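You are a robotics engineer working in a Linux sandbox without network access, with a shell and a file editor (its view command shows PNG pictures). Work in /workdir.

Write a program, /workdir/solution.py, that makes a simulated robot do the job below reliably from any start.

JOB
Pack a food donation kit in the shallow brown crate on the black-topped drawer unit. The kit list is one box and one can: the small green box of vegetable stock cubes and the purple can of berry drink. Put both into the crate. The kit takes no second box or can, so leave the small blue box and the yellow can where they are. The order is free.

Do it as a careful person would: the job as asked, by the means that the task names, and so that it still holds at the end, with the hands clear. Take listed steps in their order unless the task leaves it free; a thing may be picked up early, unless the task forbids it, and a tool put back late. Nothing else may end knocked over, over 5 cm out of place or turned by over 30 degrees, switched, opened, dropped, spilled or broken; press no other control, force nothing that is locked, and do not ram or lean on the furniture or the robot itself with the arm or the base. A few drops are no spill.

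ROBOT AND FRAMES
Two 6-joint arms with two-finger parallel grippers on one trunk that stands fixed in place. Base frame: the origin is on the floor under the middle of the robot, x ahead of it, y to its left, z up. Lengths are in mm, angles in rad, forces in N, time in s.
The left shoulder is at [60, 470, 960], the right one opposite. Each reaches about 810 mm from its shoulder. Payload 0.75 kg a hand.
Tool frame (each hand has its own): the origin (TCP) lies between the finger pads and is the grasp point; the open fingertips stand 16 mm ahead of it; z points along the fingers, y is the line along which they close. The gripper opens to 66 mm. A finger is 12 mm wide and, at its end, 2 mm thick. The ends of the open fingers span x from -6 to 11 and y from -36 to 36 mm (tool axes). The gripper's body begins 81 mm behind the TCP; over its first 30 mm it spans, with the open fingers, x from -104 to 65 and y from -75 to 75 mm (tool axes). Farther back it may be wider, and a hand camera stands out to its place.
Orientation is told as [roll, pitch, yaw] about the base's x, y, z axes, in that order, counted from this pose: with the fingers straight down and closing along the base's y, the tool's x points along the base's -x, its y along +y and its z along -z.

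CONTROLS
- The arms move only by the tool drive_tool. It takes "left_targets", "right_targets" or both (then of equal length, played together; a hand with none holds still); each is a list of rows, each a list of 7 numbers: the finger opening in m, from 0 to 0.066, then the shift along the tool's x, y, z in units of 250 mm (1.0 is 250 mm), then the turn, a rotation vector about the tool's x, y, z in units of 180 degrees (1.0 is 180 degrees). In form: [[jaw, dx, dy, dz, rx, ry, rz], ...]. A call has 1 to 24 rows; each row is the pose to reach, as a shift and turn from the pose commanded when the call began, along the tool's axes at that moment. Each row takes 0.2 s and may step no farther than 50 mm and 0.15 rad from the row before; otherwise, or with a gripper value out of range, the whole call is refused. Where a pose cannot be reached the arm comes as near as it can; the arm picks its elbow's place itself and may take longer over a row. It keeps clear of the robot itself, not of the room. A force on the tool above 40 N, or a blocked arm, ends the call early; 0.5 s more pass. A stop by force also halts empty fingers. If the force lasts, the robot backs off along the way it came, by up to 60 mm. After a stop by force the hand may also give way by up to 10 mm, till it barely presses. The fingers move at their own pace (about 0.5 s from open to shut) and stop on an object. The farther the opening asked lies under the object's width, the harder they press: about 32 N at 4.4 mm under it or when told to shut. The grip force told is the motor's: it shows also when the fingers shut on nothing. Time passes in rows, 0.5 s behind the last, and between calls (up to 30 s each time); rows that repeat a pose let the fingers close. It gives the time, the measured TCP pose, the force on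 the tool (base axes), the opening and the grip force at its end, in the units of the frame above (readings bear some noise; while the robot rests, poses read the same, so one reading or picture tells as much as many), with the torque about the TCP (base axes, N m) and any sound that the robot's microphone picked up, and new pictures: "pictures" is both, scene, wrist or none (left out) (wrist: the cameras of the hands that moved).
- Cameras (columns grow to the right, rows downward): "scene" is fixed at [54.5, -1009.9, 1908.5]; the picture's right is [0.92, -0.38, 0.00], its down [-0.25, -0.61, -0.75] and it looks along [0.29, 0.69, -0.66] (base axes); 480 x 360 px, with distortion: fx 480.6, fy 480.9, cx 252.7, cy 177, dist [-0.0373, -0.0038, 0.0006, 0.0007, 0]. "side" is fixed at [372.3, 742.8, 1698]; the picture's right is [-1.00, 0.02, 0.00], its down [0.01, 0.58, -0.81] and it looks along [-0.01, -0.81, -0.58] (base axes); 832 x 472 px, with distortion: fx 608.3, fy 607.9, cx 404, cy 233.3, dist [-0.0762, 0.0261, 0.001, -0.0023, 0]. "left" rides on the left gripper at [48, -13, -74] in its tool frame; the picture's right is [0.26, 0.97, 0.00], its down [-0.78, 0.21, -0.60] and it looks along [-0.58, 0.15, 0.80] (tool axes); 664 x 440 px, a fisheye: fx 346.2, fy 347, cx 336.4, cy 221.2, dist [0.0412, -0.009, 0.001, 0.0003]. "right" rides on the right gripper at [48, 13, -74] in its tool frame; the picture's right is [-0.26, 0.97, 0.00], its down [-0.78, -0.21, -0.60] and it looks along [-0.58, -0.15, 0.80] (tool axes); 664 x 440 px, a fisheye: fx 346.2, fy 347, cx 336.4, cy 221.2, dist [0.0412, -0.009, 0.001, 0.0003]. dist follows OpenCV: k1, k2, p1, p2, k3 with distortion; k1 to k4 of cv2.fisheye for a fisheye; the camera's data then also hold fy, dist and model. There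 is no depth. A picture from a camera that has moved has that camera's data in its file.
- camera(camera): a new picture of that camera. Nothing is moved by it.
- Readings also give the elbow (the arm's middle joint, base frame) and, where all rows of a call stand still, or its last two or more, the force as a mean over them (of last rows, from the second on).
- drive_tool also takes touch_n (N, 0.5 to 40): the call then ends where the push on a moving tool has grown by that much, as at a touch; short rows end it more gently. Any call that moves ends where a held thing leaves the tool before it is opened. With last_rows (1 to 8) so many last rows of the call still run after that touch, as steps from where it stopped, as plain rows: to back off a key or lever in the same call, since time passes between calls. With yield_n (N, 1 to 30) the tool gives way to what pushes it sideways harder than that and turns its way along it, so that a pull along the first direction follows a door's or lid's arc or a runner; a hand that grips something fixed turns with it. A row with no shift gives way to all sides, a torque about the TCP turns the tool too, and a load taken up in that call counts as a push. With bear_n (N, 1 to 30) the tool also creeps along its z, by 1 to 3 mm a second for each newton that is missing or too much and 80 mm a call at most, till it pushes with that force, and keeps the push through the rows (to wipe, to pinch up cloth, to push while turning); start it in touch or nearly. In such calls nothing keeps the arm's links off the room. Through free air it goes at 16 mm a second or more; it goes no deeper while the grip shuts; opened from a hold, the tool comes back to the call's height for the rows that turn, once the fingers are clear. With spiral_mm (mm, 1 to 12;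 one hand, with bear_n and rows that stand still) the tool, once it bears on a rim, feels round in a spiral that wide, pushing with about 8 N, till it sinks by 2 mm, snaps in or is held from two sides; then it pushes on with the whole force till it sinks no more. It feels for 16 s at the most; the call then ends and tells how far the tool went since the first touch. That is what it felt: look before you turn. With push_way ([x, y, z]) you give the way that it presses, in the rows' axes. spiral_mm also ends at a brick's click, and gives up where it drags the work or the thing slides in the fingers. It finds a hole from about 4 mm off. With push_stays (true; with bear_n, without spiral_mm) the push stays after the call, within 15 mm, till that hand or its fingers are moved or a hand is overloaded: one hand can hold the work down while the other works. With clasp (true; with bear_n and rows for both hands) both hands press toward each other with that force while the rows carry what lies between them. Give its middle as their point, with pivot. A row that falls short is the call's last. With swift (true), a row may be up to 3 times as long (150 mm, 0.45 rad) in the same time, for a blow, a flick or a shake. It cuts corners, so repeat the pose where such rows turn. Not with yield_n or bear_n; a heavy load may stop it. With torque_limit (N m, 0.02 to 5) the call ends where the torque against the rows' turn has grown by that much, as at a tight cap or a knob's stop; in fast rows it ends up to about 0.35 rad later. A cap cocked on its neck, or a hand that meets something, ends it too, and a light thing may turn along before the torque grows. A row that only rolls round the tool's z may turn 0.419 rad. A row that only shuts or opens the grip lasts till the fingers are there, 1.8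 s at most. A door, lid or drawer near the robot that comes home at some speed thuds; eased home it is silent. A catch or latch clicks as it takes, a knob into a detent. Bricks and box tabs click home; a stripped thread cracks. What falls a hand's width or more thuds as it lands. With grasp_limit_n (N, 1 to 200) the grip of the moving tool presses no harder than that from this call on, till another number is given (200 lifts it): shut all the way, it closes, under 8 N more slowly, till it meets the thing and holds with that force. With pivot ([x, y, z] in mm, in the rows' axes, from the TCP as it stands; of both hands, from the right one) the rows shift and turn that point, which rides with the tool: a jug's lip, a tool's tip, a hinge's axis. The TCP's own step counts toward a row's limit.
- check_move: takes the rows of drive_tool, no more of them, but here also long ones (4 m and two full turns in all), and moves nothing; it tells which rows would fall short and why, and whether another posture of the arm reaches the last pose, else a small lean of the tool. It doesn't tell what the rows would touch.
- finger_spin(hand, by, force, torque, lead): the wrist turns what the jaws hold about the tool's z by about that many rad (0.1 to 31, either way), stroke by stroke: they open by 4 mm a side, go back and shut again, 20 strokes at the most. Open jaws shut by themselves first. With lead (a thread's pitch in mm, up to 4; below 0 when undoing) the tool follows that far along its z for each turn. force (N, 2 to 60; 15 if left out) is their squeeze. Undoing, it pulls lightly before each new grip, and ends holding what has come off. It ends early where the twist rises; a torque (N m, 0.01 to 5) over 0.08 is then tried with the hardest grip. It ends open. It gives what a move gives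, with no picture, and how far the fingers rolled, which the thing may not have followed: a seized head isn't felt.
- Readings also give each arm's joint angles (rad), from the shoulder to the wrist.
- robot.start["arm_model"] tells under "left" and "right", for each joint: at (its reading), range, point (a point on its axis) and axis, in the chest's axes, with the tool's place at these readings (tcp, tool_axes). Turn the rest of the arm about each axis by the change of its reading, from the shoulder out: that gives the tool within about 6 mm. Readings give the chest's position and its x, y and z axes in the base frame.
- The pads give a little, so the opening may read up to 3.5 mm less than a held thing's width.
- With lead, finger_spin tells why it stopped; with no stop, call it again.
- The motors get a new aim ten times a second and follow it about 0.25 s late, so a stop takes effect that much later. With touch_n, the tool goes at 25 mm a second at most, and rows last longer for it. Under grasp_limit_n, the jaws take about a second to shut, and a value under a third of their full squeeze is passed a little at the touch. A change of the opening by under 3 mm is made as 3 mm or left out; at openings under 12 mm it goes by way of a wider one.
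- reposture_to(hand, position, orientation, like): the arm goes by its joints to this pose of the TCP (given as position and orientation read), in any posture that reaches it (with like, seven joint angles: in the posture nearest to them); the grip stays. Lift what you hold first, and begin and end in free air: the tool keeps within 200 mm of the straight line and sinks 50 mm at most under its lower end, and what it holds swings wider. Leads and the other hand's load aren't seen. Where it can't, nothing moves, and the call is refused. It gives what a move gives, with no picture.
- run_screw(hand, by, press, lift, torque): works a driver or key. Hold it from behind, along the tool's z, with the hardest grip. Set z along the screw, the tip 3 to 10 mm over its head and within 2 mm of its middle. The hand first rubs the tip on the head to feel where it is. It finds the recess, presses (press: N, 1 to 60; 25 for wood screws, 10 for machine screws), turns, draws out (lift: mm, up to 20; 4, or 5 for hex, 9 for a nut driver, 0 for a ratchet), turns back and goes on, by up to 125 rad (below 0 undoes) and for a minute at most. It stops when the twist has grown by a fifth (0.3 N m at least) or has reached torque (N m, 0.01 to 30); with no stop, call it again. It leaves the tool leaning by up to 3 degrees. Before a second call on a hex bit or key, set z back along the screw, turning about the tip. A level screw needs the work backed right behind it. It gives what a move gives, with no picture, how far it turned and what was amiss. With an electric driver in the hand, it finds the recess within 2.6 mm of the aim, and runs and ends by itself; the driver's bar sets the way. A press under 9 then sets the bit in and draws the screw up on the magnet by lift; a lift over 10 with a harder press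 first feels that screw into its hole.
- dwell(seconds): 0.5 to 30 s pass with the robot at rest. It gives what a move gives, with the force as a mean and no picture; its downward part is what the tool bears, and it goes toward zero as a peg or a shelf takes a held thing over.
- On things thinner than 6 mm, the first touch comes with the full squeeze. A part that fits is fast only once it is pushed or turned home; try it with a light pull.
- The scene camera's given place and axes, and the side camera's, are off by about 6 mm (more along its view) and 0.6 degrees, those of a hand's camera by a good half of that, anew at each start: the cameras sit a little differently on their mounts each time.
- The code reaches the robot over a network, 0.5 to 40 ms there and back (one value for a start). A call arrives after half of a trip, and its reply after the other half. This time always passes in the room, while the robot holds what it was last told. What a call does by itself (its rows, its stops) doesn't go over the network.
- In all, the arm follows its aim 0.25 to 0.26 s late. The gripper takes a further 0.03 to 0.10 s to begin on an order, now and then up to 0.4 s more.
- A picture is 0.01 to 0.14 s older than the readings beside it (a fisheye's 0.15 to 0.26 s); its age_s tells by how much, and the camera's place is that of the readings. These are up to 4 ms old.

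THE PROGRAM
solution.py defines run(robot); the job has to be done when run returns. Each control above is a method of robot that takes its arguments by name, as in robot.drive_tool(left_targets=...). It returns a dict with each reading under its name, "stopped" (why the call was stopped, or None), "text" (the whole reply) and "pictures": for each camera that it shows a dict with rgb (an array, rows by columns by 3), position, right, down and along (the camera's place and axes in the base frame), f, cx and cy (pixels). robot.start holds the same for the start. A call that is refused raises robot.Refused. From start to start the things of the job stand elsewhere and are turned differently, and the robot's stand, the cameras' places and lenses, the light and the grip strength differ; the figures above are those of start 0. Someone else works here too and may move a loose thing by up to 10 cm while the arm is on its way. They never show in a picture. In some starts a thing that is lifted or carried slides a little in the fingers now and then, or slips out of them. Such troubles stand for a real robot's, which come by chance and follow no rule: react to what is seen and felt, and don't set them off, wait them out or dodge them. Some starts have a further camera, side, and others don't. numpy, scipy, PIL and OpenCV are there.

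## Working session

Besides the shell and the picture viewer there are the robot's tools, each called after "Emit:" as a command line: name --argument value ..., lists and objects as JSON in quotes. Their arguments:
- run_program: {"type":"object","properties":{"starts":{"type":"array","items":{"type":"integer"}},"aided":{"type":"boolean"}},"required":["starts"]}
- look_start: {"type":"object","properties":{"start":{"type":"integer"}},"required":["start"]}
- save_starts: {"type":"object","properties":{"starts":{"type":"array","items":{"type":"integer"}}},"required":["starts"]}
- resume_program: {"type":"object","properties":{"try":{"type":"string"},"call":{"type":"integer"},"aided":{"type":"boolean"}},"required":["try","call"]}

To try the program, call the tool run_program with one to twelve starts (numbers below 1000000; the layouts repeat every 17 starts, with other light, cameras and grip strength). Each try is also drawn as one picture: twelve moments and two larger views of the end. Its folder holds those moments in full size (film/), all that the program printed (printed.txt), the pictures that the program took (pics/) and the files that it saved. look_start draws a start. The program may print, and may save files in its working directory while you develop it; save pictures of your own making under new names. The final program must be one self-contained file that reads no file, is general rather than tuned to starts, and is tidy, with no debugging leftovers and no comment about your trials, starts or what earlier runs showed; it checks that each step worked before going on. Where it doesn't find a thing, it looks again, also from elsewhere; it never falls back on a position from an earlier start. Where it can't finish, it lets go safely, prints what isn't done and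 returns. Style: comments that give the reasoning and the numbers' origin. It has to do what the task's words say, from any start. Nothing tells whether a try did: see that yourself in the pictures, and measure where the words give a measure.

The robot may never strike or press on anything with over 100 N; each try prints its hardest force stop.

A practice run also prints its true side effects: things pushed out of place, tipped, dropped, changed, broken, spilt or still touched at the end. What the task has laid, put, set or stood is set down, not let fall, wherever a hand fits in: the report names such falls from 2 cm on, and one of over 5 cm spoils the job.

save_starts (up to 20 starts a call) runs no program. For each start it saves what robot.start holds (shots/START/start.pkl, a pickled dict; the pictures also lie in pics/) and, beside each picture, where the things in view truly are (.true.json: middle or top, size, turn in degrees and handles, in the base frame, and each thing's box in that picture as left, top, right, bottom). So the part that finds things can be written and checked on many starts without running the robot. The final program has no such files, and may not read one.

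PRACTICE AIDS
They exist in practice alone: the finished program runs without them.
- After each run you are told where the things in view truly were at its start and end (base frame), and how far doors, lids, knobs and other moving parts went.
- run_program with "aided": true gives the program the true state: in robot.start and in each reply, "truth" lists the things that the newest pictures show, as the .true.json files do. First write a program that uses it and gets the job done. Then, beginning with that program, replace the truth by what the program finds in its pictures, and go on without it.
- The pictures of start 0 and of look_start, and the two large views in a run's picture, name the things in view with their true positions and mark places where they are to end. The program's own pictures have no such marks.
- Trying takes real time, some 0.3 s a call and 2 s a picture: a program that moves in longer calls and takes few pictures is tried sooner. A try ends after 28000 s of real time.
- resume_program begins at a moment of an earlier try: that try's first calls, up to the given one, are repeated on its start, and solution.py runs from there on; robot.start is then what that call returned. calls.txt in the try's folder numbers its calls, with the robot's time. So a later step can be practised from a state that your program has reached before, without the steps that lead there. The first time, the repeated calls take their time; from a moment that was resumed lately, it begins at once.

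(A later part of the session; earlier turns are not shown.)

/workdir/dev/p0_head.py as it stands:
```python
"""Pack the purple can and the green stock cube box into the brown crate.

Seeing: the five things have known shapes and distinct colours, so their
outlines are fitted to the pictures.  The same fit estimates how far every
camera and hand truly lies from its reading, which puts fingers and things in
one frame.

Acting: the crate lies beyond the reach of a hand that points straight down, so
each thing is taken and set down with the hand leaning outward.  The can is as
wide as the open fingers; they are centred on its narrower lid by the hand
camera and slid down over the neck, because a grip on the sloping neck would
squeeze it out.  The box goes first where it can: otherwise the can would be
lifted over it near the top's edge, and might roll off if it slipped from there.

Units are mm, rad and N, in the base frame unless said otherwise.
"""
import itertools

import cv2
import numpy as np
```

Emit:
run_program --starts '[51,52,53,54,55,56,57,58,59,60,61,62]'

```text
start 51: the program ran to its end; ended at 98 s after 88 calls; force stops 0; side effects: none; picture: runs/024_start51/film.png
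truly, at the start (base frame, mm): stock cube box middle [369.0, -260.0, 930.0], turned -84.0 degrees; onion tray middle [629.0, -97.0, 940.0], turned 54.0 degrees; drink can middle [295.0, -186.0, 962.0], turned -146.0 degrees; stock cube box middle [500.0, -310.0, 930.0], turned -110.0 degrees; drink can middle [475.0, -423.0, 962.0], turned -143.0 degrees
truly, at the end (base frame, mm): stock cube box middle [513.0, -63.0, 934.0], turned -139.0 degrees; onion tray middle [630.0, -97.0, 940.0], turned 54.0 degrees; drink can middle [584.0, -107.0, 966.0], turned -159.0 degrees; stock cube box middle [500.0, -310.0, 930.0], turned -110.0 degrees; drink can middle [475.0, -423.0, 962.0], turned -143.0 degrees
truly, parts that move: top kitchen drawer slides from 0 (shut) to 400 (open) mm: 0 at the start, 0 to 0 on the way, 0 at the end; second kitchen drawer slides from 0 (shut) to 400 (open) mm: 0 at the start, 0 to 0 on the way, 0 at the end; third kitchen drawer slides from 0 (shut) to 400 (open) mm: 0 at the start, 0 to 0 on the way, 0 at the end
Done: the green box is in the crate.
Done: the purple can is in the crate.

start 52: the program ran to its end; ended at 93 s after 84 calls; force stops 0; side effects: none; picture: runs/024_start52/film.png
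truly, at the start (base frame, mm): stock cube box middle [326.0, -167.0, 930.0], turned 100.0 degrees; onion tray middle [532.0, -97.0, 940.0], turned -138.0 degrees; drink can middle [224.0, -229.0, 962.0], turned 7.0 degrees; stock cube box middle [398.0, -310.0, 930.0], turned -82.0 degrees; drink can middle [462.0, -418.0, 962.0], turned -66.0 degrees
truly, at the end (base frame, mm): stock cube box middle [570.0, -105.0, 934.0], turned 33.0 degrees; onion tray middle [532.0, -97.0, 940.0], turned -138.0 degrees; drink can middle [490.0, -9.0, 966.0], turned 0.0 degrees; stock cube box middle [398.0, -310.0, 930.0], turned -82.0 degrees; drink can middle [462.0, -418.0, 962.0], turned -66.0 degrees
truly, parts that move: top kitchen drawer slides from 0 (shut) to 400 (open) mm: 0 at the start, 0 to 0 on the way, 0 at the end; second kitchen drawer slides from 0 (shut) to 400 (open) mm: 0 at the start, 0 to 0 on the way, 0 at the end; third kitchen drawer slides from 0 (shut) to 400 (open) mm: 0 at the start, 0 to 0 on the way, 0 at the end; fridge door turns from 0 (shut) to 100 (open) degrees: 0 at the start, 0 to 0 on the way, 0 at the end
Done: the green box is in the crate.
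Done: the purple can is in the crate.

start 53: the program ran to its end; ended at 103 s after 97 calls; force stops 0; side effects: none; picture: runs/024_start53/film.png
truly, at the start (base frame, mm): stock cube box middle [486.0, -205.0, 930.0], turned -139.0 degrees; onion tray middle [674.0, -95.0, 940.0], turned 57.0 degrees; drink can middle [405.0, -179.0, 962.0], turned 48.0 degrees; stock cube box middle [576.0, -386.0, 930.0], turned 164.0 degrees; drink can middle [515.0, -461.0, 962.0], turned 138.0 degrees
truly, at the end (base frame, mm): stock cube box middle [554.0, -75.0, 934.0], turned -142.0 degrees; onion tray middle [674.0, -95.0, 940.0], turned 56.0 degrees; drink can middle [658.0, -151.0, 966.0], turned 36.0 degrees; stock cube box middle [576.0, -386.0, 930.0], turned 164.0 degrees; drink can middle [515.0, -461.0, 962.0], turned 138.0 degrees
truly, parts that move: top kitchen drawer slides from 0 (shut) to 400 (open) mm: 0 at the start, 0 to 0 on the way, 0 at the end; second kitchen drawer slides from 0 (shut) to 400 (open) mm: 0 at the start, 0 to 0 on the way, 0 at the end; third kitchen drawer slides from 0 (shut) to 400 (open) mm: 0 at the start, 0 to 0 on the way, 0 at the end
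the green box: the can is in the way, and goes first
Done: the green box is in the crate.
Done: the purple can is in the crate.

start 54: the program ran to its end; ended at 124 s after 108 calls; force stops 0; side effects: none; picture: runs/024_start54/film.png
truly, at the start (base frame, mm): stock cube box middle [354.0, -54.0, 930.0], turned -76.0 degrees; onion tray middle [631.0, -8.0, 940.0], turned 40.0 degrees; drink can middle [264.0, -156.0, 962.0], turned -6.0 degrees; stock cube box middle [579.0, -234.0, 930.0], turned -165.0 degrees; drink can middle [555.0, -380.0, 962.0], turned -166.0 degrees; top kitchen drawer middle [521.0, -116.0, 784.0], slid to 0.0 (shut 0.0, open 400.0)
truly, at the end (base frame, mm): stock cube box middle [591.0, -48.0, 934.0], turned -142.0 degrees; onion tray middle [631.0, -8.0, 940.0], turned 40.0 degrees; drink can middle [668.0, -146.0, 966.0], turned -17.0 degrees; stock cube box middle [579.0, -234.0, 930.0], turned -165.0 degrees; drink can middle [555.0, -380.0, 962.0], turned -166.0 degrees
truly, parts that move: top kitchen drawer slides from 0 (shut) to 400 (open) mm: 0 at the start, 0 to 0 on the way, 0 at the end; second kitchen drawer slides from 0 (shut) to 400 (open) mm: 0 at the start, 0 to 0 on the way, 0 at the end; third kitchen drawer slides from 0 (shut) to 400 (open) mm: 0 at the start, 0 to 0 on the way, 0 at the end
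the green box: the can is in the way, and goes first
the green box: something has been moved
Done: the green box is in the crate.
Done: the purple can is in the crate.

start 55: the program ran to its end; ended at 143 s after 124 calls; force stops 0; side effects: none; picture: runs/024_start55/film.png
truly, at the start (base frame, mm): stock cube box middle [376.0, -215.0, 930.0], turned -113.0 degrees; onion tray middle [619.0, -47.0, 940.0], turned -132.0 degrees; drink can middle [284.0, -153.0, 962.0], turned 165.0 degrees; stock cube box middle [597.0, -318.0, 930.0], turned -111.0 degrees; drink can middle [561.0, -431.0, 962.0], turned -70.0 degrees
truly, at the end (base frame, mm): stock cube box middle [505.0, -9.0, 934.0], turned -134.0 degrees; onion tray middle [620.0, -46.0, 940.0], turned -132.0 degrees; drink can middle [564.0, -61.0, 966.0], turned 151.0 degrees; stock cube box middle [597.0, -318.0, 930.0], turned -111.0 degrees; drink can middle [561.0, -431.0, 962.0], turned -70.0 degrees
truly, parts that move: top kitchen drawer slides from 0 (shut) to 400 (open) mm: 0 at the start, 0 to 0 on the way, 0 at the end; second kitchen drawer slides from 0 (shut) to 400 (open) mm: 0 at the start, 0 to 0 on the way, 0 at the end; third kitchen drawer slides from 0 (shut) to 400 (open) mm: 0 at the start, 0 to 0 on the way, 0 at the end
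the green box: something has been moved
the green box: it slipped out of the fingers
Done: the green box is in the crate.
Done: the purple can is in the crate.

start 56: the program ran to its end; ended at 121 s after 106 calls; force stops 0; side effects: none; picture: runs/024_start56/film.png
truly, at the start (base frame, mm): stock cube box middle [301.0, -79.0, 930.0], turned 159.0 degrees; onion tray middle [574.0, 25.0, 940.0], turned -135.0 degrees; drink can middle [349.0, -221.0, 962.0], turned -58.0 degrees; stock cube box middle [591.0, -320.0, 930.0], turned 143.0 degrees; drink can middle [517.0, -395.0, 962.0], turned 95.0 degrees; top kitchen drawer middle [521.0, -116.0, 784.0], slid to 0.0 (shut 0.0, open 400.0)
truly, at the end (base frame, mm): stock cube box middle [526.0, 1.0, 934.0], turned -135.0 degrees; onion tray middle [574.0, 26.0, 940.0], turned -135.0 degrees; drink can middle [472.0, 59.0, 966.0], turned -48.0 degrees; stock cube box middle [591.0, -320.0, 930.0], turned 143.0 degrees; drink can middle [517.0, -395.0, 962.0], turned 95.0 degrees
truly, parts that move: top kitchen drawer slides from 0 (shut) to 400 (open) mm: 0 at the start, 0 to 0 on the way, 0 at the end; second kitchen drawer slides from 0 (shut) to 400 (open) mm: 0 at the start, 0 to 0 on the way, 0 at the end; third kitchen drawer slides from 0 (shut) to 400 (open) mm: 0 at the start, 0 to 0 on the way, 0 at the end
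the green box: something has been moved
Done: the green box is in the crate.
Done: the purple can is in the crate.

start 57: the program ran to its end; ended at 99 s after 91 calls; force stops 0; side effects: none; picture: runs/024_start57/film.png
truly, at the start (base frame, mm): stock cube box middle [342.0, -136.0, 930.0], turned 90.0 degrees; onion tray middle [609.0, -153.0, 940.0], turned 46.0 degrees; drink can middle [280.0, -242.0, 962.0], turned -50.0 degrees; stock cube box middle [464.0, -288.0, 930.0], turned 176.0 degrees; drink can middle [488.0, -390.0, 962.0], turned -48.0 degrees
truly, at the end (base frame, mm): stock cube box middle [581.0, -93.0, 934.0], turned 37.0 degrees; onion tray middle [609.0, -153.0, 940.0], turned 46.0 degrees; drink can middle [658.0, -194.0, 966.0], turned -71.0 degrees; stock cube box middle [464.0, -288.0, 930.0], turned 176.0 degrees; drink can middle [488.0, -390.0, 962.0], turned -48.0 degrees
truly, parts that move: top kitchen drawer slides from 0 (shut) to 400 (open) mm: 0 at the start, 0 to 0 on the way, 0 at the end; second kitchen drawer slides from 0 (shut) to 400 (open) mm: 0 at the start, 0 to 0 on the way, 0 at the end; third kitchen drawer slides from 0 (shut) to 400 (open) mm: 0 at the start, 0 to 0 on the way, 0 at the end
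the green box: the can is in the way, and goes first
Done: the green box is in the crate.
Done: the purple can is in the crate.

start 58: the program ran to its end; ended at 105 s after 105 calls; force stops 0; side effects: none; picture: runs/024_start58/film.png
truly, at the start (base frame, mm): stock cube box middle [388.0, 183.0, 930.0], turned -30.0 degrees; onion tray middle [446.0, 406.0, 940.0], turned -94.0 degrees; drink can middle [398.0, 44.0, 962.0], turned 117.0 degrees; stock cube box middle [621.0, 139.0, 930.0], turned 57.0 degrees; drink can middle [494.0, 45.0, 962.0], turned 101.0 degrees; sticky note middle [445.0, 586.0, 1385.0], turned 0.0 degrees; top kitchen drawer middle [500.0, 287.0, 784.0], slid to 0.0 (shut 0.0, open 400.0)
truly, at the end (base frame, mm): stock cube box middle [514.0, 426.0, 934.0], turned -5.0 degrees; onion tray middle [446.0, 406.0, 940.0], turned -94.0 degrees; drink can middle [369.0, 433.0, 966.0], turned 163.0 degrees; stock cube box middle [621.0, 139.0, 930.0], turned 57.0 degrees; drink can middle [494.0, 45.0, 962.0], turned 101.0 degrees; sticky note middle [445.0, 586.0, 1385.0], turned 0.0 degrees; fridge door middle [327.0, 835.0, 1065.0], turned to 0.0 degrees (shut 0.0, open 100.0)
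truly, parts that move: top kitchen drawer slides from 0 (shut) to 400 (open) mm: 0 at the start, 0 to 0 on the way, 0 at the end; second kitchen drawer slides from 0 (shut) to 400 (open) mm: 0 at the start, 0 to 0 on the way, 0 at the end; third kitchen drawer slides from 0 (shut) to 400 (open) mm: 0 at the start, 0 to 0 on the way, 0 at the end; fridge door turns from 0 (shut) to 100 (open) degrees: 0 at the start, 0 to 0 on the way, 0 at the end
the green box: something has been moved
Done: the green box is in the crate.
Done: the purple can is in the crate.

start 59: the program ran to its end; ended at 103 s after 89 calls; force stops 0; side effects: none; picture: runs/024_start59/film.png
truly, at the start (base frame, mm): stock cube box middle [324.0, -134.0, 930.0], turned -46.0 degrees; onion tray middle [700.0, -103.0, 940.0], turned -136.0 degrees; drink can middle [303.0, -221.0, 962.0], turned 98.0 degrees; stock cube box middle [509.0, -250.0, 930.0], turned 117.0 degrees; drink can middle [369.0, -288.0, 962.0], turned 135.0 degrees
truly, at the end (base frame, mm): stock cube box middle [580.0, -50.0, 934.0], turned 40.0 degrees; onion tray middle [700.0, -103.0, 940.0], turned -136.0 degrees; drink can middle [629.0, -95.0, 966.0], turned 133.0 degrees; stock cube box middle [509.0, -250.0, 930.0], turned 117.0 degrees; drink can middle [369.0, -288.0, 962.0], turned 135.0 degrees
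truly, parts that move: top kitchen drawer slides from 0 (shut) to 400 (open) mm: 0 at the start, 0 to 0 on the way, 0 at the end; second kitchen drawer slides from 0 (shut) to 400 (open) mm: 0 at the start, 0 to 0 on the way, 0 at the end; third kitchen drawer slides from 0 (shut) to 400 (open) mm: 0 at the start, 0 to 0 on the way, 0 at the end
Done: the green box is in the crate.
Done: the purple can is in the crate.

start 60: the program ran to its end; ended at 102 s after 89 calls; force stops 0; side effects: none; picture: runs/024_start60/film.png
truly, at the start (base frame, mm): stock cube box middle [461.0, -273.0, 930.0], turned -45.0 degrees; onion tray middle [606.0, -141.0, 940.0], turned 47.0 degrees; drink can middle [371.0, -231.0, 962.0], turned -2.0 degrees; stock cube box middle [708.0, -385.0, 930.0], turned 58.0 degrees; drink can middle [606.0, -496.0, 962.0], turned 34.0 degrees
truly, at the end (base frame, mm): stock cube box middle [533.0, -122.0, 934.0], turned -144.0 degrees; onion tray middle [606.0, -141.0, 940.0], turned 47.0 degrees; drink can middle [633.0, -155.0, 966.0], turned -13.0 degrees; stock cube box middle [708.0, -385.0, 930.0], turned 58.0 degrees; drink can middle [606.0, -496.0, 962.0], turned 34.0 degrees
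truly, parts that move: top kitchen drawer slides from 0 (shut) to 400 (open) mm: 0 at the start, 0 to 0 on the way, 0 at the end; second kitchen drawer slides from 0 (shut) to 400 (open) mm: 0 at the start, 0 to 0 on the way, 0 at the end; third kitchen drawer slides from 0 (shut) to 400 (open) mm: 0 at the start, 0 to 0 on the way, 0 at the end
Done: the green box is in the crate.
Done: the purple can is in the crate.

start 61: the program ran to its end; ended at 110 s after 103 calls; force stops 0; side effects: none; picture: runs/024_start61/film.png
truly, at the start (base frame, mm): stock cube box middle [349.0, -136.0, 930.0], turned 67.0 degrees; onion tray middle [607.0, -76.0, 940.0], turned -131.0 degrees; drink can middle [280.0, -249.0, 962.0], turned -45.0 degrees; stock cube box middle [436.0, -249.0, 930.0], turned 103.0 degrees; drink can middle [513.0, -346.0, 962.0], turned 174.0 degrees
truly, at the end (base frame, mm): stock cube box middle [484.0, -45.0, 934.0], turned 45.0 degrees; onion tray middle [607.0, -76.0, 940.0], turned -131.0 degrees; drink can middle [581.0, -57.0, 966.0], turned -42.0 degrees; stock cube box middle [436.0, -249.0, 930.0], turned 103.0 degrees; drink can middle [513.0, -346.0, 962.0], turned 174.0 degrees
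truly, parts that move: top kitchen drawer slides from 0 (shut) to 400 (open) mm: 0 at the start, 0 to 0 on the way, 0 at the end; second kitchen drawer slides from 0 (shut) to 400 (open) mm: 0 at the start, 0 to 0 on the way, 0 at the end; third kitchen drawer slides from 0 (shut) to 400 (open) mm: 0 at the start, 0 to 0 on the way, 0 at the end; fridge door turns from 0 (shut) to 100 (open) degrees: 0 at the start, 0 to 0 on the way, 0 at the end
the purple can: something has been moved
Done: the green box is in the crate.
Done: the purple can is in the crate.

start 62: the program ran to its end; ended at 153 s after 133 calls; force stops 0; side effects: none; picture: runs/024_start62/film.png
truly, at the start (base frame, mm): stock cube box middle [477.0, -126.0, 930.0], turned -63.0 degrees; onion tray middle [646.0, -23.0, 940.0], turned -133.0 degrees; drink can middle [354.0, -194.0, 962.0], turned -79.0 degrees; stock cube box middle [544.0, -192.0, 930.0], turned -118.0 degrees; drink can middle [473.0, -306.0, 962.0], turned -168.0 degrees
truly, at the end (base frame, mm): stock cube box middle [526.0, 17.0, 934.0], turned -134.0 degrees; onion tray middle [646.0, -23.0, 940.0], turned -133.0 degrees; drink can middle [582.0, -39.0, 966.0], turned -78.0 degrees; stock cube box middle [544.0, -192.0, 930.0], turned -118.0 degrees; drink can middle [473.0, -306.0, 962.0], turned -168.0 degrees
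truly, parts that move: top kitchen drawer slides from 0 (shut) to 400 (open) mm: 0 at the start, 0 to 0 on the way, 0 at the end; second kitchen drawer slides from 0 (shut) to 400 (open) mm: 0 at the start, 0 to 0 on the way, 0 at the end; third kitchen drawer slides from 0 (shut) to 400 (open) mm: 0 at the start, 0 to 0 on the way, 0 at the end
the green box: something has been moved
the purple can: it slipped out of the fingers
Done: the green box is in the crate.
Done: the purple can is in the crate.
```

```bash
cd /workdir/dev && ls && cat mk.sh && cat tr.sh && wc -l p*_*.py && ls /workdir
```

```text
a.txt
b.txt
bad.py
base.py
c.png
c1.py
cal.pkl
cal.py
cal2.pkl
cal2.py
crop.py
cs.py
d1.py
dbg.py
dt.py
dt2.py
dt3.py
e1.txt
e2.txt
eby.py
ec.py
ec2.py
ec3.py
ecall.sh
ev.py
evall.py
fin.pkl
fin.py
fin2.py
fin3.py
finobs.pkl
geo.py
lag.py
m1.png
m2.png
m3.png
mk.sh
mont.py
mv.py
o1.py
o2.py
o3.py
o4.py
o5.py
o6.py
p0_head.py
p1_old.py
p1_see.py
p1_see.v2
p1_see.v3
p1_see.v4
p1_see.v5
p1_see.v6
p1_see.v7
p1_see.v8
p2_kin.py
p2_kin.v1
p2_kin.v2
p2_kin.v3
p2_kin.v4
p2_kin.v5
p2_kin.v6
p2_kin.v7
p3_job.py
p3_job.v1
p3_job.v2
p3_job.v3
p3_job.v4
p3_job.v5
p3_job.v6
p3_job.v7
p9_dev.py
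pl.py
pl2.py
pl3.py
res.py
rp.py
rp15.png
rp16.png
rp2.py
rp3.png
rp5.png
rp6.png
rp7.png
sh1.py
sh2.py
sh3.py
sh_a.pkl
sh_b.pkl
sh_b.txt
sh_g.pkl
sh_g.txt
show.py
sol_dev_020.py
sol_final_tmp.py
summ.py
t.png
t1.py
t2.py
t3.py
tile.py
tr.sh
#!/bin/bash
# mk.sh dev|noside|final [purple|green : practice drop]
cd /workdir/dev
cat p0_head.py p1_see.py p2_kin.py p3_job.py > ../solution.py
F=None; [ -n "$2" ] && F="('$2', $3, $4)"
if [ "$1" = dev ]; then sed "s/%NOSIDE%/False/; s/%FAULT%/$F/" p9_dev.py >> ../solution.py; fi
if [ "$1" = noside ]; then sed "s/%NOSIDE%/True/; s/%FAULT%/$F/" p9_dev.py >> ../solution.py; fi
python -m py_compile ../solution.py && echo built $1 $2
#!/bin/bash
# tr.sh run from to : compact trace
sed -n "${2:-1},${3:-400}p" /workdir/runs/$1/trace.txt | sed -E 's/ y:[^ ]+ b:[^ ]+//; s/\] \[[^]]*\] \[[^]]*\]$/]/; s/ +/ /g; s/\[ /[/g' | cut -c1-${W:-170}
    21 p0_head.py
   557 p1_old.py
   658 p1_see.py
   231 p2_kin.py
   403 p3_job.py
    74 p9_dev.py
  1944 total
__pycache__
dev
pics
runs
shots
solution.py
start0
```

```bash
cd /workdir/dev && cat p0_head.py p3_job.py | head -480
```

```text
"""Pack the purple can and the green stock cube box into the brown crate.

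Seeing: the five things have known shapes and distinct colours, so their
outlines are fitted to the pictures.  The same fit estimates how far every
camera and hand truly lies from its reading, which puts fingers and things in
one frame.

Acting: the crate lies beyond the reach of a hand that points straight down, so
each thing is taken and set down with the hand leaning outward.  The can is as
wide as the open fingers; they are centred on its narrower lid by the hand
camera and slid down over the neck, because a grip on the sloping neck would
squeeze it out.  The box goes first where it can: otherwise the can would be
lifted over it near the top's edge, and might roll off if it slipped from there.

Units are mm, rad and N, in the base frame unless said otherwise.
"""
import itertools

import cv2
import numpy as np



# ------------------------------------------------------------------ acting

class Trouble(Exception):
    """A step didn't work out."""


class Postponed(Trouble):
    """It is no use trying the step again right now."""


class Arms:
    """Drives one hand at a time, so that it truly gets where it is sent."""

    def __init__(self, robot):
        self.robot, self.readings = robot, robot.start
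        self.commands = {hand: read_pose(robot.start, hand) for hand in HANDS}
        self.scene = Scene()
        self.fixed = [name for name in robot.start["pictures"] if name not in HANDS]
        self.scene.update([View(name, picture, robot.start) for name, picture in robot.start["pictures"].items()])
        self.grasp = None               # set while the hand holds something
        self.mishap = False             # set once something has fallen or been bumped
        self.use(HANDS[0])

    def use(self, hand):
        self.hand, self.plan = hand, Planner(self.scene, hand)
        self.jaw = min(self.width(), JAW_OPEN)

    def width(self):
        return self.readings[self.hand + "_grip_width"]

    def squeezing(self):
        return self.readings[self.hand + "_gripper_force"] > 3      # the lightest grip used is 12 N

    def pose(self):
        at, axes = self.scene.true_tool(self.hand, read_pose(self.readings, self.hand))
        bearing = self.plan.bearing(at)
        heading = bearing + wrap(np.arctan2(-axes[0, 1], axes[1, 1]) - bearing)
        return np.r_[at, heading, np.arcsin([axes[:2, 2] @ [np.cos(heading), np.sin(heading)], axes[2, 1]])]

    def miss(self, pose):
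        """How far the hand is from the pose: ahead, to the left and above."""
        return (self.pose() - pose)[:3] @ rot(pose[3] * UP)

    def look(self, cameras, subject=None):
        self.readings = self.robot.dwell(seconds=0.5)       # pictures are up to 0.26 s old
        self.check_hold()
        if self.grasp:
            self.scene.put(self.scene.held, self.grasp.shape, self.pose()[:4] - [0, 0, self.grasp.height, 0])
        self.scene.update([View(name, self.robot.camera(camera=name)["pictures"][name], self.readings)
                           for name in (self.hand, *cameras)], subject)

    def send(self, rows, **options):
        """One call of drive_tool; the rows are shifts and turns from the commanded pose."""
        targets = [[self.jaw / 1000, *map(float, np.r_[row[:3] / 250, row[3:] / np.pi])] for row in rows]
        hand, (at, axes) = self.hand, self.commands[self.hand]
        reply = self.readings = self.robot.drive_tool(**{hand + "_targets": targets}, **options)
        short = any("out of reach" in key for key in reply)
        self.commands[hand] = (read_pose(reply, hand) if reply["stopped"] or short
                               else (at + axes @ rows[-1][:3], axes @ rot(rows[-1][3:])))
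        self.check_hold()
        if reply["stopped"]:
            self.upset(f"the arm {reply['stopped']}")
        if short:                       # the command is left unknown, so set it to the reading
            self.readings = self.robot.reposture_to(hand=hand, position=reply[hand + "_position"],
                                                    orientation=reply[hand + "_orientation"],
                                                    like=reply[hand + "_joint angles"])
            raise Trouble("the arm doesn't reach that far")

    def upset(self, reason):
        """Give up the step after a fall or a bump, which may have nudged the light crate."""
        self.mishap = True
        if "crate" in self.scene.shape:
            self.scene.put("crate", CRATE, self.scene.state("crate"), [20, 20, 1, 6 * DEG])
        raise Trouble(reason)

    def steer(self, way, pace, lag=(0, np.eye(3))):
        """Lead the command through these poses at pace mm a row, ahead of them by the lag."""
        todo = [(at + lag[0], lag[1] @ axes) for at, axes in zip(*self.plan.reading_for(np.array(way)))]
        while todo:
            at, axes = self.commands[self.hand]
            rows = [np.zeros(6)]
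            while todo and len(rows) <= 24:
                step = np.r_[(todo[0][0] - at) @ axes, rot_vector(axes.T @ todo[0][1])] - rows[-1]
                count = 1 + int(max(np.linalg.norm(step[:3]) / pace, np.linalg.norm(step[3:]) / 0.12))
                rows.append(rows[-1] + step / count)
                if count == 1:
                    todo.pop(0)
            self.send(rows[1:])

    def move(self, pose, pace=25):
        """Go straight to a pose nearby, making up for the lag that the arm has now."""
        (at, axes), (commanded_at, commanded_axes) = read_pose(self.readings, self.hand), self.commands[self.hand]
        self.steer([pose], pace, (commanded_at - at, commanded_axes @ axes.T))
        # Friction alone holds the hand up to 13 mm over its command.
        if read_pose(self.readings, self.hand)[0][2] > self.commands[self.hand][0][2] + 20:
            raise Trouble("something is under the hand")

    def settle(self, pose, tolerance, tries=4):
        """Friction leaves the arm up to 30 mm short after it has turned back, so ask again."""
        for _ in range(tries):
            if np.all(np.abs(self.miss(pose)) <= tolerance):
                return
            self.move(pose)

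    def travel(self, goal):
        """Bring the empty hand to a pose, keeping 25 mm off everything on the way."""
        way = self.plan.route(self.pose(), goal, hand_points(self.jaw), 25)
        self.steer(way, 35)

    def grip(self, opening, limit=200):
        self.jaw = opening
        self.send(np.zeros((3, 6)), grasp_limit_n=limit)

    def open(self, opening):
        self.grasp = self.scene.held = None
        for _ in range(4):              # the fingers are sometimes late
            self.grip(opening)
            if self.width() > opening - 3 and not self.squeezing():
                return
        raise Trouble("the fingers don't open")

    def check_hold(self):
        """Fingers that have lost the thing run on inward, by more than the pads give."""
        if not self.grasp:
            return
        loose = not self.squeezing()
        if loose:                       # moving on would drag it over; the fingers need a second to shut
            self.readings = self.robot.dwell(seconds=1)
        if self.width() < self.grasp.width - PAD_GIVE - 1:
            name = self.scene.held
            self.leave(name, self.grasp.shape)
            self.scene.confirmed.discard(name)
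            self.upset("it slipped out of the fingers")
        if loose:
            self.grasp.slid = True
            raise Trouble("it has slid in the fingers")

    def leave(self, name, shape, spread=None):
        """From now on, expect the thing under the hand."""
        pose = self.pose()
        self.scene.put(name, shape, [*pose[:2], self.scene.foot_height(name, shape, pose), pose[3]], spread)
        self.grasp = self.scene.held = None


class Packer(Arms):
    """The job: find each thing, take it, set it down in the crate and see that it is there."""

    def __init__(self, robot):
        super().__init__(robot)
        self.packed, self.begun = set(), set()
        self.home = None                # where the crate stood before any mishap
        self.strokes = 0                # how often it has been slid back

    def attempt(self, subject, step, *arguments):
        """Run a step, and give what went wrong, if anything."""
        try:
            step(*arguments)
        except (Trouble, self.robot.Refused) as trouble:
            print(f"{subject}: {trouble}")
            return trouble
        return None

    def choose_hand(self):
        """Take the hand that is nearer to the work, and draw the other one out of the way."""
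        places = [self.scene.state(name)[:2] for name in ("crate", *KIT) if name in self.scene.shape]
        idle, working = sorted(HANDS, key=lambda hand: -sum(np.sum((p - SHOULDER[hand][:2]) ** 2) for p in places))
        self.use(idle)
        self.attempt("the idle arm", self.draw_back)
        self.use(working)

    def draw_back(self):
        """Bring the hand up to its resting height near its own shoulder: there is room along its own arm."""
        pose, shoulder = self.pose(), self.plan.shoulder[:2]
        if np.linalg.norm(pose[:2] - shoulder) > 280 or pose[2] < TOP_Z + 200:
            self.travel(np.r_[shoulder + 240 * unit(pose[:2] - shoulder), TOP_Z + 255, self.plan.bearing(pose), 0, 0])

    def lookouts(self):
        """Places that together cover the top: before the crate, in it, and to both sides."""
        shoulder = self.plan.shoulder[:2]
        crate = self.scene.state("crate")[:2] if "crate" in self.scene.shape else np.array([500.0, 0.0])
        outward = unit(crate - shoulder)
        left = np.array([-outward[1], outward[0]])
        return [shoulder + 380 * outward, crate, shoulder + 450 * outward + 170 * left,
                shoulder + 450 * outward - 170 * left, shoulder + 280 * outward]

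    def find(self, name):
        """Look until the hand's camera shows the thing where the others agree that it is."""
        lookouts = self.lookouts() * 2
        aimed = False
        while lookouts:
            aimed = name in self.scene.shape and not aimed
            self.travel(self.plan.view(self.scene.state(name) if aimed else lookouts.pop(0)))
            self.look(self.fixed, name if aimed else None)
            if self.scene.evidence[name][self.hand] > 0.15 and (aimed or name in self.scene.confirmed):
                return
        raise Postponed(f"{KIT.get(name, 'the crate')} can't be found")

    def in_crate(self, name):
        if name not in self.scene.shape or "crate" not in self.scene.shape:
            return False
        return self.scene.inset(self.scene.corners(name)).min() > -2

    def reserved(self, name):
        """The box needs the crate's nearest spot: its low hand can't lean as far over the rim."""
        if name == "green" or "green" not in self.scene.shape or self.in_crate("green"):
            return None
        return self.plan.spot("green", self.plan.grasps("green", 25 * DEG)[0][0], 25 * DEG)[1]

    def aim(self, name, grasp):
        """Look at the thing from close by, and give the grasp anew."""
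        places = {other: self.scene.state(other)[:2] for other in self.scene.shape}
        self.look(self.fixed[:1], name)
        if self.scene.shape.get(name) is not grasp.shape or self.scene.evidence[name][self.hand] < 0.08:
            raise Trouble("it isn't where it was")
        fresh = Grasp(grasp.shape, self.scene.state(name), grasp.pose[3:], grasp.height, grasp.play)
        shift = max(np.linalg.norm(self.scene.state(other)[:2] - place) for other, place in places.items())
        if shift > 20 or abs(fresh.pose[3] - grasp.pose[3]) > 15 * DEG:     # the planned gaps no longer hold
            raise Trouble("something has been moved")
        return fresh

    def take(self, name):
        grasp = self.plan.best_grasp(name, self.reserved(name))[1]
        if "purple" not in self.begun:  # 18 mm covers the errors of the aim, the arm and the hand's shape
            others = set(THINGS) - {"purple"}
            if self.plan.clearance(grasp.way(), hand_points(grasp.jaw), others, top=False).min() < 18:
                raise Postponed("the can is in the way, and goes first")
        self.open(grasp.jaw)
        far = np.array([grasp.ready(back) for back in (70, 45, 20)])
        self.travel(far[self.plan.slack(far).clip(max=0).argmax()])
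        grasp = self.aim(name, grasp)
        for _ in range(3):
            self.move(grasp.ready(), 20)
            self.settle(grasp.ready(), [6, 3, 6])
            grasp = self.aim(name, grasp)
            if np.all(np.abs(self.miss(grasp.ready())) < [12, 6, 12]):
                break
        self.scene.fallen.add(name)
        if not self.mishap:
            self.home = self.scene.state("crate")
        if grasp.shape is STANDING_CAN:
            # Come down over the lid, which leaves 5.7 mm on either side; the
            # fingertips hang 20 mm under the TCP and pass 8 mm over it.
            above = grasp.pose + (CAN_HEIGHT - grasp.height + 28) * RISE
            self.move(above, 15)
            self.settle(above, [6, 1.2, 8], tries=6)
        self.move(grasp.pose, 8)
        self.settle(grasp.pose, [6, 4, 4], tries=2)
        if self.miss(grasp.pose)[2] > 10:
            raise Trouble("the fingers don't get down beside it")
        # The carton is light and would dent; 12 N holds ten times its weight.
        self.grip(0, 12 if name == "green" else 200)
        if abs(self.width() - grasp.width) > PAD_GIVE or not self.squeezing():
            raise Trouble(f"the fingers shut to {self.width():.0f} mm")
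        self.grasp, self.scene.held = grasp, name

    def carry(self, goal):
        """Bring the held thing over a pose, rising only as it has to, so that a fall is short.
        The gap allows for a slide in the fingers, and for a lying can's swinging about its middle."""
        points = np.vstack([hand_points(self.grasp.width), self.grasp.load])
        gap = 50 if self.grasp.shape is LYING_CAN else 22
        way = self.plan.route(self.pose(), goal, points, gap, [self.scene.held], stay_up=True)
        self.steer(way[:1], 15)
        self.steer(way[1:], 30)

    def bring(self, name):
        """Bring the thing over its spot, and see that the crate is still under it."""
        for _ in range(3):
            spot = self.plan.best_spot(name, self.grasp, self.reserved(name))[1]
            crate = self.scene.state("crate")
            self.carry(spot)
            self.look(self.fixed)
            if "crate" not in self.scene.shape:
                raise Trouble("the crate isn't where it was")
            change = self.scene.state("crate") - crate
            if np.linalg.norm(change[:2]) + 150 * abs(wrap(change[3], np.pi)) < 12:
                return spot
        raise Trouble("the crate doesn't stay in its place")

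    def set_down(self, name, spot):
        """Lower the thing until it rests, let go, and draw the fingers off it."""
        grasp = self.grasp
        top = self.plan.eased(spot + 60 * RISE)
        self.steer([top], 15)
        # In free air the hand stays at most 10 mm over its command.  A thing that has
        # slid in the fingers touches early; the higher up, the surer that has to be.
        for aim in (40, 25, 12, 5, 0, -5, -10, -15, -20):
            self.steer([spot + (top - spot) * aim / 60 if aim > 0 else spot + aim * RISE], 6)
            height = self.miss(spot)[2]
            if height < -2 or height - aim > 11 + height / 3:
                break
        if height > CRATE_SIZE[2] - 15:
            raise Trouble("it doesn't get down past the rim")
        self.steer([self.pose()], 5)    # take the push off, or the hand drops on letting go
        self.leave(name, grasp.shape, [8, 8, 1, 8 * DEG])
        self.open(grasp.jaw)
        self.withdraw([name])

    def withdraw(self, without=()):
        """Rise off whatever the fingers are near, and go back along them."""
        pose = self.pose()
        if pose[2] < TOP_Z + 170:
            way = self.plan.route(pose, backed(pose, 90), hand_points(self.jaw), 12, without)
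            self.steer(way[:1], 10)
            self.steer(way[1:], 20)

    def put_back(self, name):
        self.carry(self.grasp.pose)
        self.set_down(name, self.grasp.pose)

    def back_off(self, name):
        if not self.grasp:
            if not self.jaw:            # shut on nothing, or on the wrong part
                self.open(min(self.width() + 20, JAW_OPEN))
            self.withdraw([name])
            self.open(JAW_OPEN)

    def crate_astray(self):
        """Whether a mishap has left the crate off its place by over half of what counts as moved."""
        if not self.mishap or self.home is None or "crate" not in self.scene.shape:
            return False
        change = self.scene.state("crate") - self.home
        return np.linalg.norm(change[:2]) > 28 or abs(wrap(change[3], np.pi)) > 17 * DEG

    def slide_crate(self):
        """A can that falls on the rim shoves the light crate aside; slide it back."""
        self.strokes += 1
        stroke = self.plan.stroke(self.home)
        if stroke is None:
            raise Trouble("the hand can't get at the crate to slide it back")
        start, end = stroke
        self.open(JAW_OPEN)
        self.travel(start)
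        self.move(start, 10)
        self.settle(start, [8, 10, 5])
        for pose in np.linspace(start, end, 5)[1:]:     # in parts, as the arm's lag changes on the way
            self.move(pose, 8)
        self.move(backed(end, 30), 10)
        self.scene.put("crate", CRATE, self.home)
        self.look(self.fixed)
        self.withdraw()

    def transfer(self, name):
        """Go on with the thing from wherever it is now."""
        if not self.grasp:
            if "crate" not in self.scene.confirmed:
                self.find("crate")
            self.find(name)
            inside = self.in_crate(name)
            # The crate goes back at once, unless the fallen thing lies in its way.
            if self.crate_astray() and self.strokes < 5 and (
                    inside or self.scene.inset(self.scene.corners(name), self.home).max() < -15):
                self.slide_crate()
                return
            if inside:
                self.packed.add(name)
                return
            self.take(name)
        # A thing that slid as it was lifted hangs too low, and a lost crate is sought with an empty hand.
        near = np.linalg.norm(self.miss(self.grasp.pose)[:2]) < 30
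        if (self.grasp.slid and near) or "crate" not in self.scene.shape:
            self.put_back(name)
        else:
            self.set_down(name, self.bring(name))

    def pack(self, name):
        """Try until the thing is seen in the crate; failing that, leave it where it was taken."""
        self.begun.add(name)
        for _ in range(12):
            trouble = self.attempt(KIT[name], self.transfer, name)
            if trouble:
                self.attempt(KIT[name], self.back_off, name)
            if name in self.packed or isinstance(trouble, Postponed):
                return
        for _ in range(3):
            if self.grasp:
                self.attempt(KIT[name], self.put_back, name)
        self.grasp = self.scene.held = None     # if still held, it rests on whatever stopped it
        self.attempt(KIT[name], self.back_off, name)

    def review(self):
        """Take the hand clear, and see that all is still in the crate."""
        self.draw_back()
        self.look(self.fixed)
        self.packed = {name for name in self.packed if self.in_crate(name)}


def run(robot):
    packer = Packer(robot)
    for _ in range(2):
        packer.choose_hand()
        for name in ("green", "purple", "green"):       # the box may have to wait for the can
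            if name not in packer.packed:
                packer.pack(name)
        packer.attempt("the arm", packer.review)
        if len(packer.packed) == len(KIT):
            break
    for name in KIT:
        print(f"Done: {KIT[name]} is in the crate." if name in packer.packed
              else f"Not done: {KIT[name]} isn't in the crate.")
    if packer.crate_astray():
        print("Not done: the crate has been shoved and isn't back in its place.")
```

```bash
cd /workdir/dev && cat p2_kin.py; ls /workdir/runs | tail -14
```

```text
# ---------------------------------------------------------------- planning

RISE, LEAN, BANK = np.eye(6)[[2, 4, 5]]         # unit changes of a pose
LEANS = np.arange(0, 51, 5) * DEG
# While it pulls up, the shoulder's friction holds the arm this angle under its command.
SAG = 0.055


def hull_points(x0, x1, y0, y1, z0, z1):
    """Points on a block's surface, at most 20 mm apart."""
    lines = [np.linspace(a, b, int(np.ceil((b - a) / 20)) + 1) for a, b in ((x0, x1), (y0, y1), (z0, z1))]
    points = np.array(list(itertools.product(*lines)))
    return points[((points == points.min(0)) | (points == points.max(0))).any(1)]


# The gripper's body within its told bounds: the finger rail, the hand camera
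# on the side toward the robot, the bracket on the far side, and the motor.
BODY = np.vstack([hull_points(-30, 30, -75, 75, -120, -81), hull_points(35, 65, -28, 28, -100, -74),
                  hull_points(-104, -35, -25, 25, -120, -81), hull_points(-35, 35, -35, 35, -200, -140)])


def backed(pose, distance):
    """The pose that far back along the fingers."""
    return pose - np.r_[distance * tool_axes(pose)[:, 2], 0, 0, 0]


def hand_points(jaw):
    finger = np.vstack([np.linspace(a, b, 4).reshape(-1, 3) for a, b in zip(FINGER, FINGER[1:])]) + [0, jaw / 2, 0]
    return np.vstack([finger, finger * [1, -1, 1], BODY])


def shortfall(margin, wanted):
    """The cost of a margin in mm: it grows below the wanted one, and steeply below zero."""
    return np.maximum(wanted - margin, 0) ** 2 + 30 * np.minimum(margin, 0) ** 2


class Grasp:
    """A way to hold a thing that rests so: the hand's heading, lean and bank, the
    TCP's height over the thing's foot, and the play beside each open finger."""

    def __init__(self, shape, state, angles, height, play):
        heading, lean, bank = angles
        if shape is not STANDING_CAN:   # the nearest heading that closes across the thing
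            heading += wrap(state[3] - heading, np.pi)
        self.shape, self.height, self.play = shape, height, play
        self.pose = np.r_[state[:3] + height * UP, heading, lean, bank]
        self.width = 2 * shape.half[1]
        self.slid = False               # set once the thing has slid in the fingers
        self.jaw = min(self.width + 2 * play, JAW_OPEN)
        # The thing's edges in the tool frame, once the pads have squared it.
        self.load = (shape.edge_points[::4] - height * UP) @ tool_axes(lean * LEAN)

    def ready(self, back=0):
        """The pose from which the hand aims, with the fingertips about 25 mm off the thing."""
        if self.shape is STANDING_CAN:
            return backed(self.pose + (CAN_HEIGHT - 37 - self.height) * RISE, 85 + back)
        return backed(self.pose, (75 if self.shape is LYING_CAN else 55) + back)

    def way(self):
        """The poses that the hand passes as it comes in and lifts off."""
        return np.vstack([np.linspace(self.pose, self.ready(15), 5), self.pose + 30 * RISE])


class Planner:
    """Chooses poses and routes for one hand by their margins of reach and clearance."""

    def __init__(self, scene, hand):
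        self.scene, self.hand, self.shoulder = scene, hand, SHOULDER[hand]

    def bearing(self, places):
        return np.arctan2(places[..., 1] - self.shoulder[1], places[..., 0] - self.shoulder[0])

    def reading_for(self, poses):
        """What the arm reads when the hand truly has these poses."""
        error = self.scene.state(self.hand)
        axes = tool_axes(poses) @ rot(error[3:]).T
        return poses[..., :3] - axes @ error[:3], axes

    def slack(self, poses):
        """How far poses lie within the arm's range, with a radian counted as 200 mm."""
        at, axes = self.reading_for(poses)
        wrist = at - WRIST_TO_TCP * axes[..., 2] - self.shoulder
        reach = np.linalg.norm(wrist, axis=-1)
        corner = np.arccos(np.clip((FOREARM ** 2 + reach ** 2 - UPPER_ARM ** 2) / (2 * FOREARM * reach), -1, 1))
        slope = (np.arcsin(wrist[..., 2] / reach) - corner)[..., None]
        forearm = np.cos(slope) * unit(wrist * [1, 1, 0]) + np.sin(slope) * UP
        bend = np.arccos(np.clip((forearm * axes[..., 2]).sum(-1), -1, 1))
        roll = np.arccos(np.clip((unit(np.cross(forearm, axes[..., 2])) * axes[..., 1]).sum(-1), -1, 1))
        # The arm is driven to 598 mm at most and sags from there.  The wrist bends
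        # to 2.2 rad and rolls to 2.97; nearly straight, it would spin the forearm.
        return np.minimum.reduce([590 - reach, reach - 170, 200 * (2.14 - bend), 200 * (bend - 0.2),
                                  200 * (2.85 - roll)])

    def eased(self, poses):
        """The poses, tilted outward as far as the arm needs to reach them, by 20 degrees at most."""
        aside = (self.bearing(poses) - poses[..., 3])[..., None]
        options = poses + np.multiply.outer(np.arange(21) * DEG, np.cos(aside) * LEAN + np.sin(aside) * BANK)
        best = np.minimum(self.slack(options), 12).argmax(0)
        return np.take_along_axis(options, best[None, ..., None], 0)[0]

    def clearance(self, poses, points, without=(), top=True):
        """Per pose, the least distance from these points of the tool frame to the top and the things."""
        world = points @ np.swapaxes(tool_axes(poses), -1, -2) + poses[..., None, :3]
        gaps = [world[..., 2] - TOP_Z if top else np.full(world.shape[:-1], np.inf)]
        for name, shape in self.scene.shape.items():
            if name in without:
                continue
            at, turn = self.scene.thing_pose(name)
            local = (world - at) @ turn - shape.middle
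            x, y, z = np.moveaxis(np.abs(local) - shape.half, -1, 0)
            if shape is STANDING_CAN:
                x, y = np.hypot(local[..., 0], local[..., 1]) - CAN_RADIUS, z.clip(max=0) - 99
            elif name == "crate":       # only its walls
                x, y = np.abs(np.maximum(x, y) + CRATE_WALL / 2) - CRATE_WALL / 2, z.clip(max=0) - 99
            outside = np.sqrt(x.clip(0) ** 2 + y.clip(0) ** 2 + z.clip(0) ** 2)
            gaps.append(outside + np.maximum.reduce([x, y, z]).clip(max=0))
        return np.min(gaps, 0).min(-1)

    def view(self, place, height=TOP_Z + 50):
        """A pose from which the hand's camera has the place above the fingers in its picture."""
        poses = np.array([[*place[:2], height, self.bearing(place), lean, 0] for lean in LEANS[1:9]])
        poses[:, :3] -= tool_axes(poses) @ [-42, 0, 205]
        return poses[np.minimum(self.slack(poses), 15).argmax()]

    def route(self, start, goal, points, gap, without=(), stay_up=False):
        """The straight way from start to goal, raised where these points of the tool
        frame need it to keep the gap.  It begins over start and ends over goal."""
        count = 2 + int(max(np.linalg.norm((goal - start)[:2]) / 20, abs(goal - start)[3] / 0.15))
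        line, rises = np.linspace(start, goal, count), np.arange(0, 221, 10)
        sag = SAG * np.linalg.norm(line[:, :2] - self.shoulder[:2], axis=1, keepdims=True) * RISE
        gaps = [self.clearance(self.eased(line + rise * RISE) - sag, points, without) for rise in rises]
        needed = rises[np.minimum(gaps, gap).argmax(0)]
        if stay_up:
            needed = np.maximum.accumulate(needed)
        # Be up one step early and stay up one step longer, on ramps of 30 mm a step.
        apart = np.abs(np.subtract.outer(np.arange(count), np.arange(count)))
        return self.eased(line + (needed - 30 * (apart - 1).clip(0)).max(1, keepdims=True) * RISE)

    def spot(self, name, grasp, lean, reserved=None):
        """The best pose for setting the thing down in the crate at this lean: (cost, pose)."""
        at, turn = self.scene.thing_pose("crate")
        # The fridge stands behind the crate and a wall may stand at its end, so the hand keeps off both.
        places = at + np.array([(x, y, 0) for x in range(-90, 49, 6) for y in range(-112, 113, 16)]) @ turn.T
        poses = np.c_[places, self.bearing(places), np.tile([lean, 0], (len(places), 1))]
        poses[:, 2] = self.resting_height(grasp, lean, TOP_Z + CRATE_FLOOR)
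        costs = shortfall(self.slack(poses), 16) - 0.05 * self.scene.inset(places).clip(max=90)
        if reserved is not None:        # half the hand's width and half the can's, with 25 mm to spare
            costs += shortfall(np.linalg.norm(places[:, :2] - reserved[:2], axis=1) - 108, 25) / 2
        costs += shortfall(self.clearance(poses, grasp.load, [name], top=False), 28)
        best = np.argsort(costs)[:80]
        costs = costs[best] + shortfall(self.clearance(poses[best], hand_points(grasp.jaw), [name], top=False), 18)
        # A tilted thing tips into place when let go; a can stands it less well than a box.
        tilt = abs(lean - grasp.pose[4]) / DEG
        return costs.min() + (8 if grasp.shape is STANDING_CAN else 1.5) * tilt ** 2, poses[best[costs.argmin()]]

    @staticmethod
    def resting_height(grasp, lean, floor):
        return floor - (grasp.load @ tool_axes(lean * LEAN).T)[:, 2].min()

    def best_spot(self, name, grasp, reserved):
        leans = grasp.pose[4] + np.arange(0, 31, 5) * DEG
        return min((self.spot(name, grasp, lean, reserved) for lean in leans), key=lambda found: found[0])

    def grasps(self, name, lean):
        """The grasps to choose from at this lean, grouped by their height."""
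        shape, state = self.scene.shape[name], self.scene.state(name)
        # A low grip leaves a thing room to slide in the fingers; a high one keeps the hand over the
        # crate's rim.  A thing that lies across the arm may need a bank, as far as the lower
        # fingertip stays off the top.  The aim is good to 3 mm, so 7 mm of play will do in a tight place.
        if shape is STANDING_CAN:
            turns, plays, banks = (0, -20, 20, -45, 45), [0], {58: [0], 68: [0], 78: [0]}
        elif shape is LYING_CAN:
            turns, plays, banks = (-90, 90), [0], {28: [0], 35: (0, -12, 12, -24, 24)}
        else:
            turns, plays, banks = (-90, 90), (13, 7), {max(2 * shape.half[2] - 14, 26): (0, -12, 12)}
        return [[Grasp(shape, state, (self.bearing(state) + turn * DEG, lean, bank * DEG), height, play)
                 for turn, bank, play in itertools.product(turns, banks[height], plays)] for height in banks]

    def best_grasp(self, name, reserved):
        """The grasp with the best margins, both here and in the crate."""
        bearing = self.bearing(self.scene.state(name))
        # A standing can is best seen from a leaning hand.
        leans, liked = (LEANS[3:], 35 * DEG) if self.scene.shape[name] is STANDING_CAN else (LEANS[:-2], 15 * DEG)
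        best = (np.inf, None)
        for group in (group for lean in leans for group in self.grasps(name, lean)):
            there = self.best_spot(name, group[0], reserved)[0]
            for grasp in group:
                gap = self.clearance(grasp.way(), hand_points(grasp.jaw), [name], top=False).min()
                turn, lean, bank = grasp.pose[3:] - [bearing, liked, 0]
                cost = (there + shortfall(gap, 22) + shortfall(self.slack(grasp.way()).min(), 10)
                        + 8 * turn ** 2 + 100 * lean ** 2 + 1500 * bank ** 2 + 4 * grasp.height - 5 * grasp.play)
                if cost < best[0]:
                    best = (cost, grasp)
        return best

    def at_wall(self, crate, quarter, along, beyond, lean):
        """The pose 15 mm under the rim of a crate that stands so, along and beyond a wall.
        The hand heads into the crate, that many quarter turns from the crate's x."""
        bearing = self.bearing(crate)
        heading = bearing + wrap(crate[3] + quarter * np.pi / 2 - bearing)
        offset = [beyond - CRATE_SIZE[quarter % 2] / 2, along, CRATE_SIZE[2] - 15]
        return np.r_[crate[:3] + rot(heading * UP) @ offset, heading, lean, 0]

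    def stroke(self, home):
        """The two poses between which the open fingers slide the crate home by one
        of its near walls: from inside to draw it in, from outside to push it away."""
        crate = self.scene.state("crate")
        shift, outward = np.array([home[:2] - crate[:2], crate[:2] - self.shoulder[:2]]) @ rot(crate[3] * UP)[:2, :2]
        axis = np.abs(shift).argmax()
        quarter, push = axis + 2 * (outward[axis] < 0), shift[axis] * np.sign(outward[axis])
        # A push off the middle turns the crate as well, by the lever over the square
        # of its floor's radius of gyration (136 mm) for each mm that it slides.
        lever = -136 ** 2 * wrap(home[3] - crate[3], np.pi) / np.copysign(max(abs(push), 15), push)
        span = CRATE_SIZE[1 - axis] / 2 - 70
        best = (np.inf, None)
        for along, lean in itertools.product(np.linspace(-span, span, 13), LEANS[1:]):
            # Inside, the rim meets a finger's near edge, 14 mm from the TCP and tapered
            # by 10 degrees; outside, the wall meets its tip, 12 mm beyond the TCP.
            touch = CRATE_WALL + 14 * np.cos(lean) + (15 + 14 * np.sin(lean)) * np.tan(lean + 10 * DEG)
            touch, run_up = (touch, 20) if push < 0 else (-12, -20)
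            ends = np.array([self.at_wall(crate, quarter, along, touch + run_up, lean),
                             self.at_wall(home, quarter, along, touch, lean)])
            gap = self.clearance(ends, hand_points(JAW_OPEN), ["crate"]).min()
            slack = self.slack(ends).min()
            cost = (shortfall(slack, 12) + shortfall(gap, 20) + 100 * (lean - 20 * DEG) ** 2
                    + ((along - np.clip(lever, -span, span)) / 10) ** 2)
            if cost < best[0] and min(gap, slack) > -5:
                best = (cost, ends)
        return best[1]
023_start41
023_start42
024_start51
024_start52
024_start53
024_start54
024_start55
024_start56
024_start57
024_start58
024_start59
024_start60
024_start61
024_start62
```

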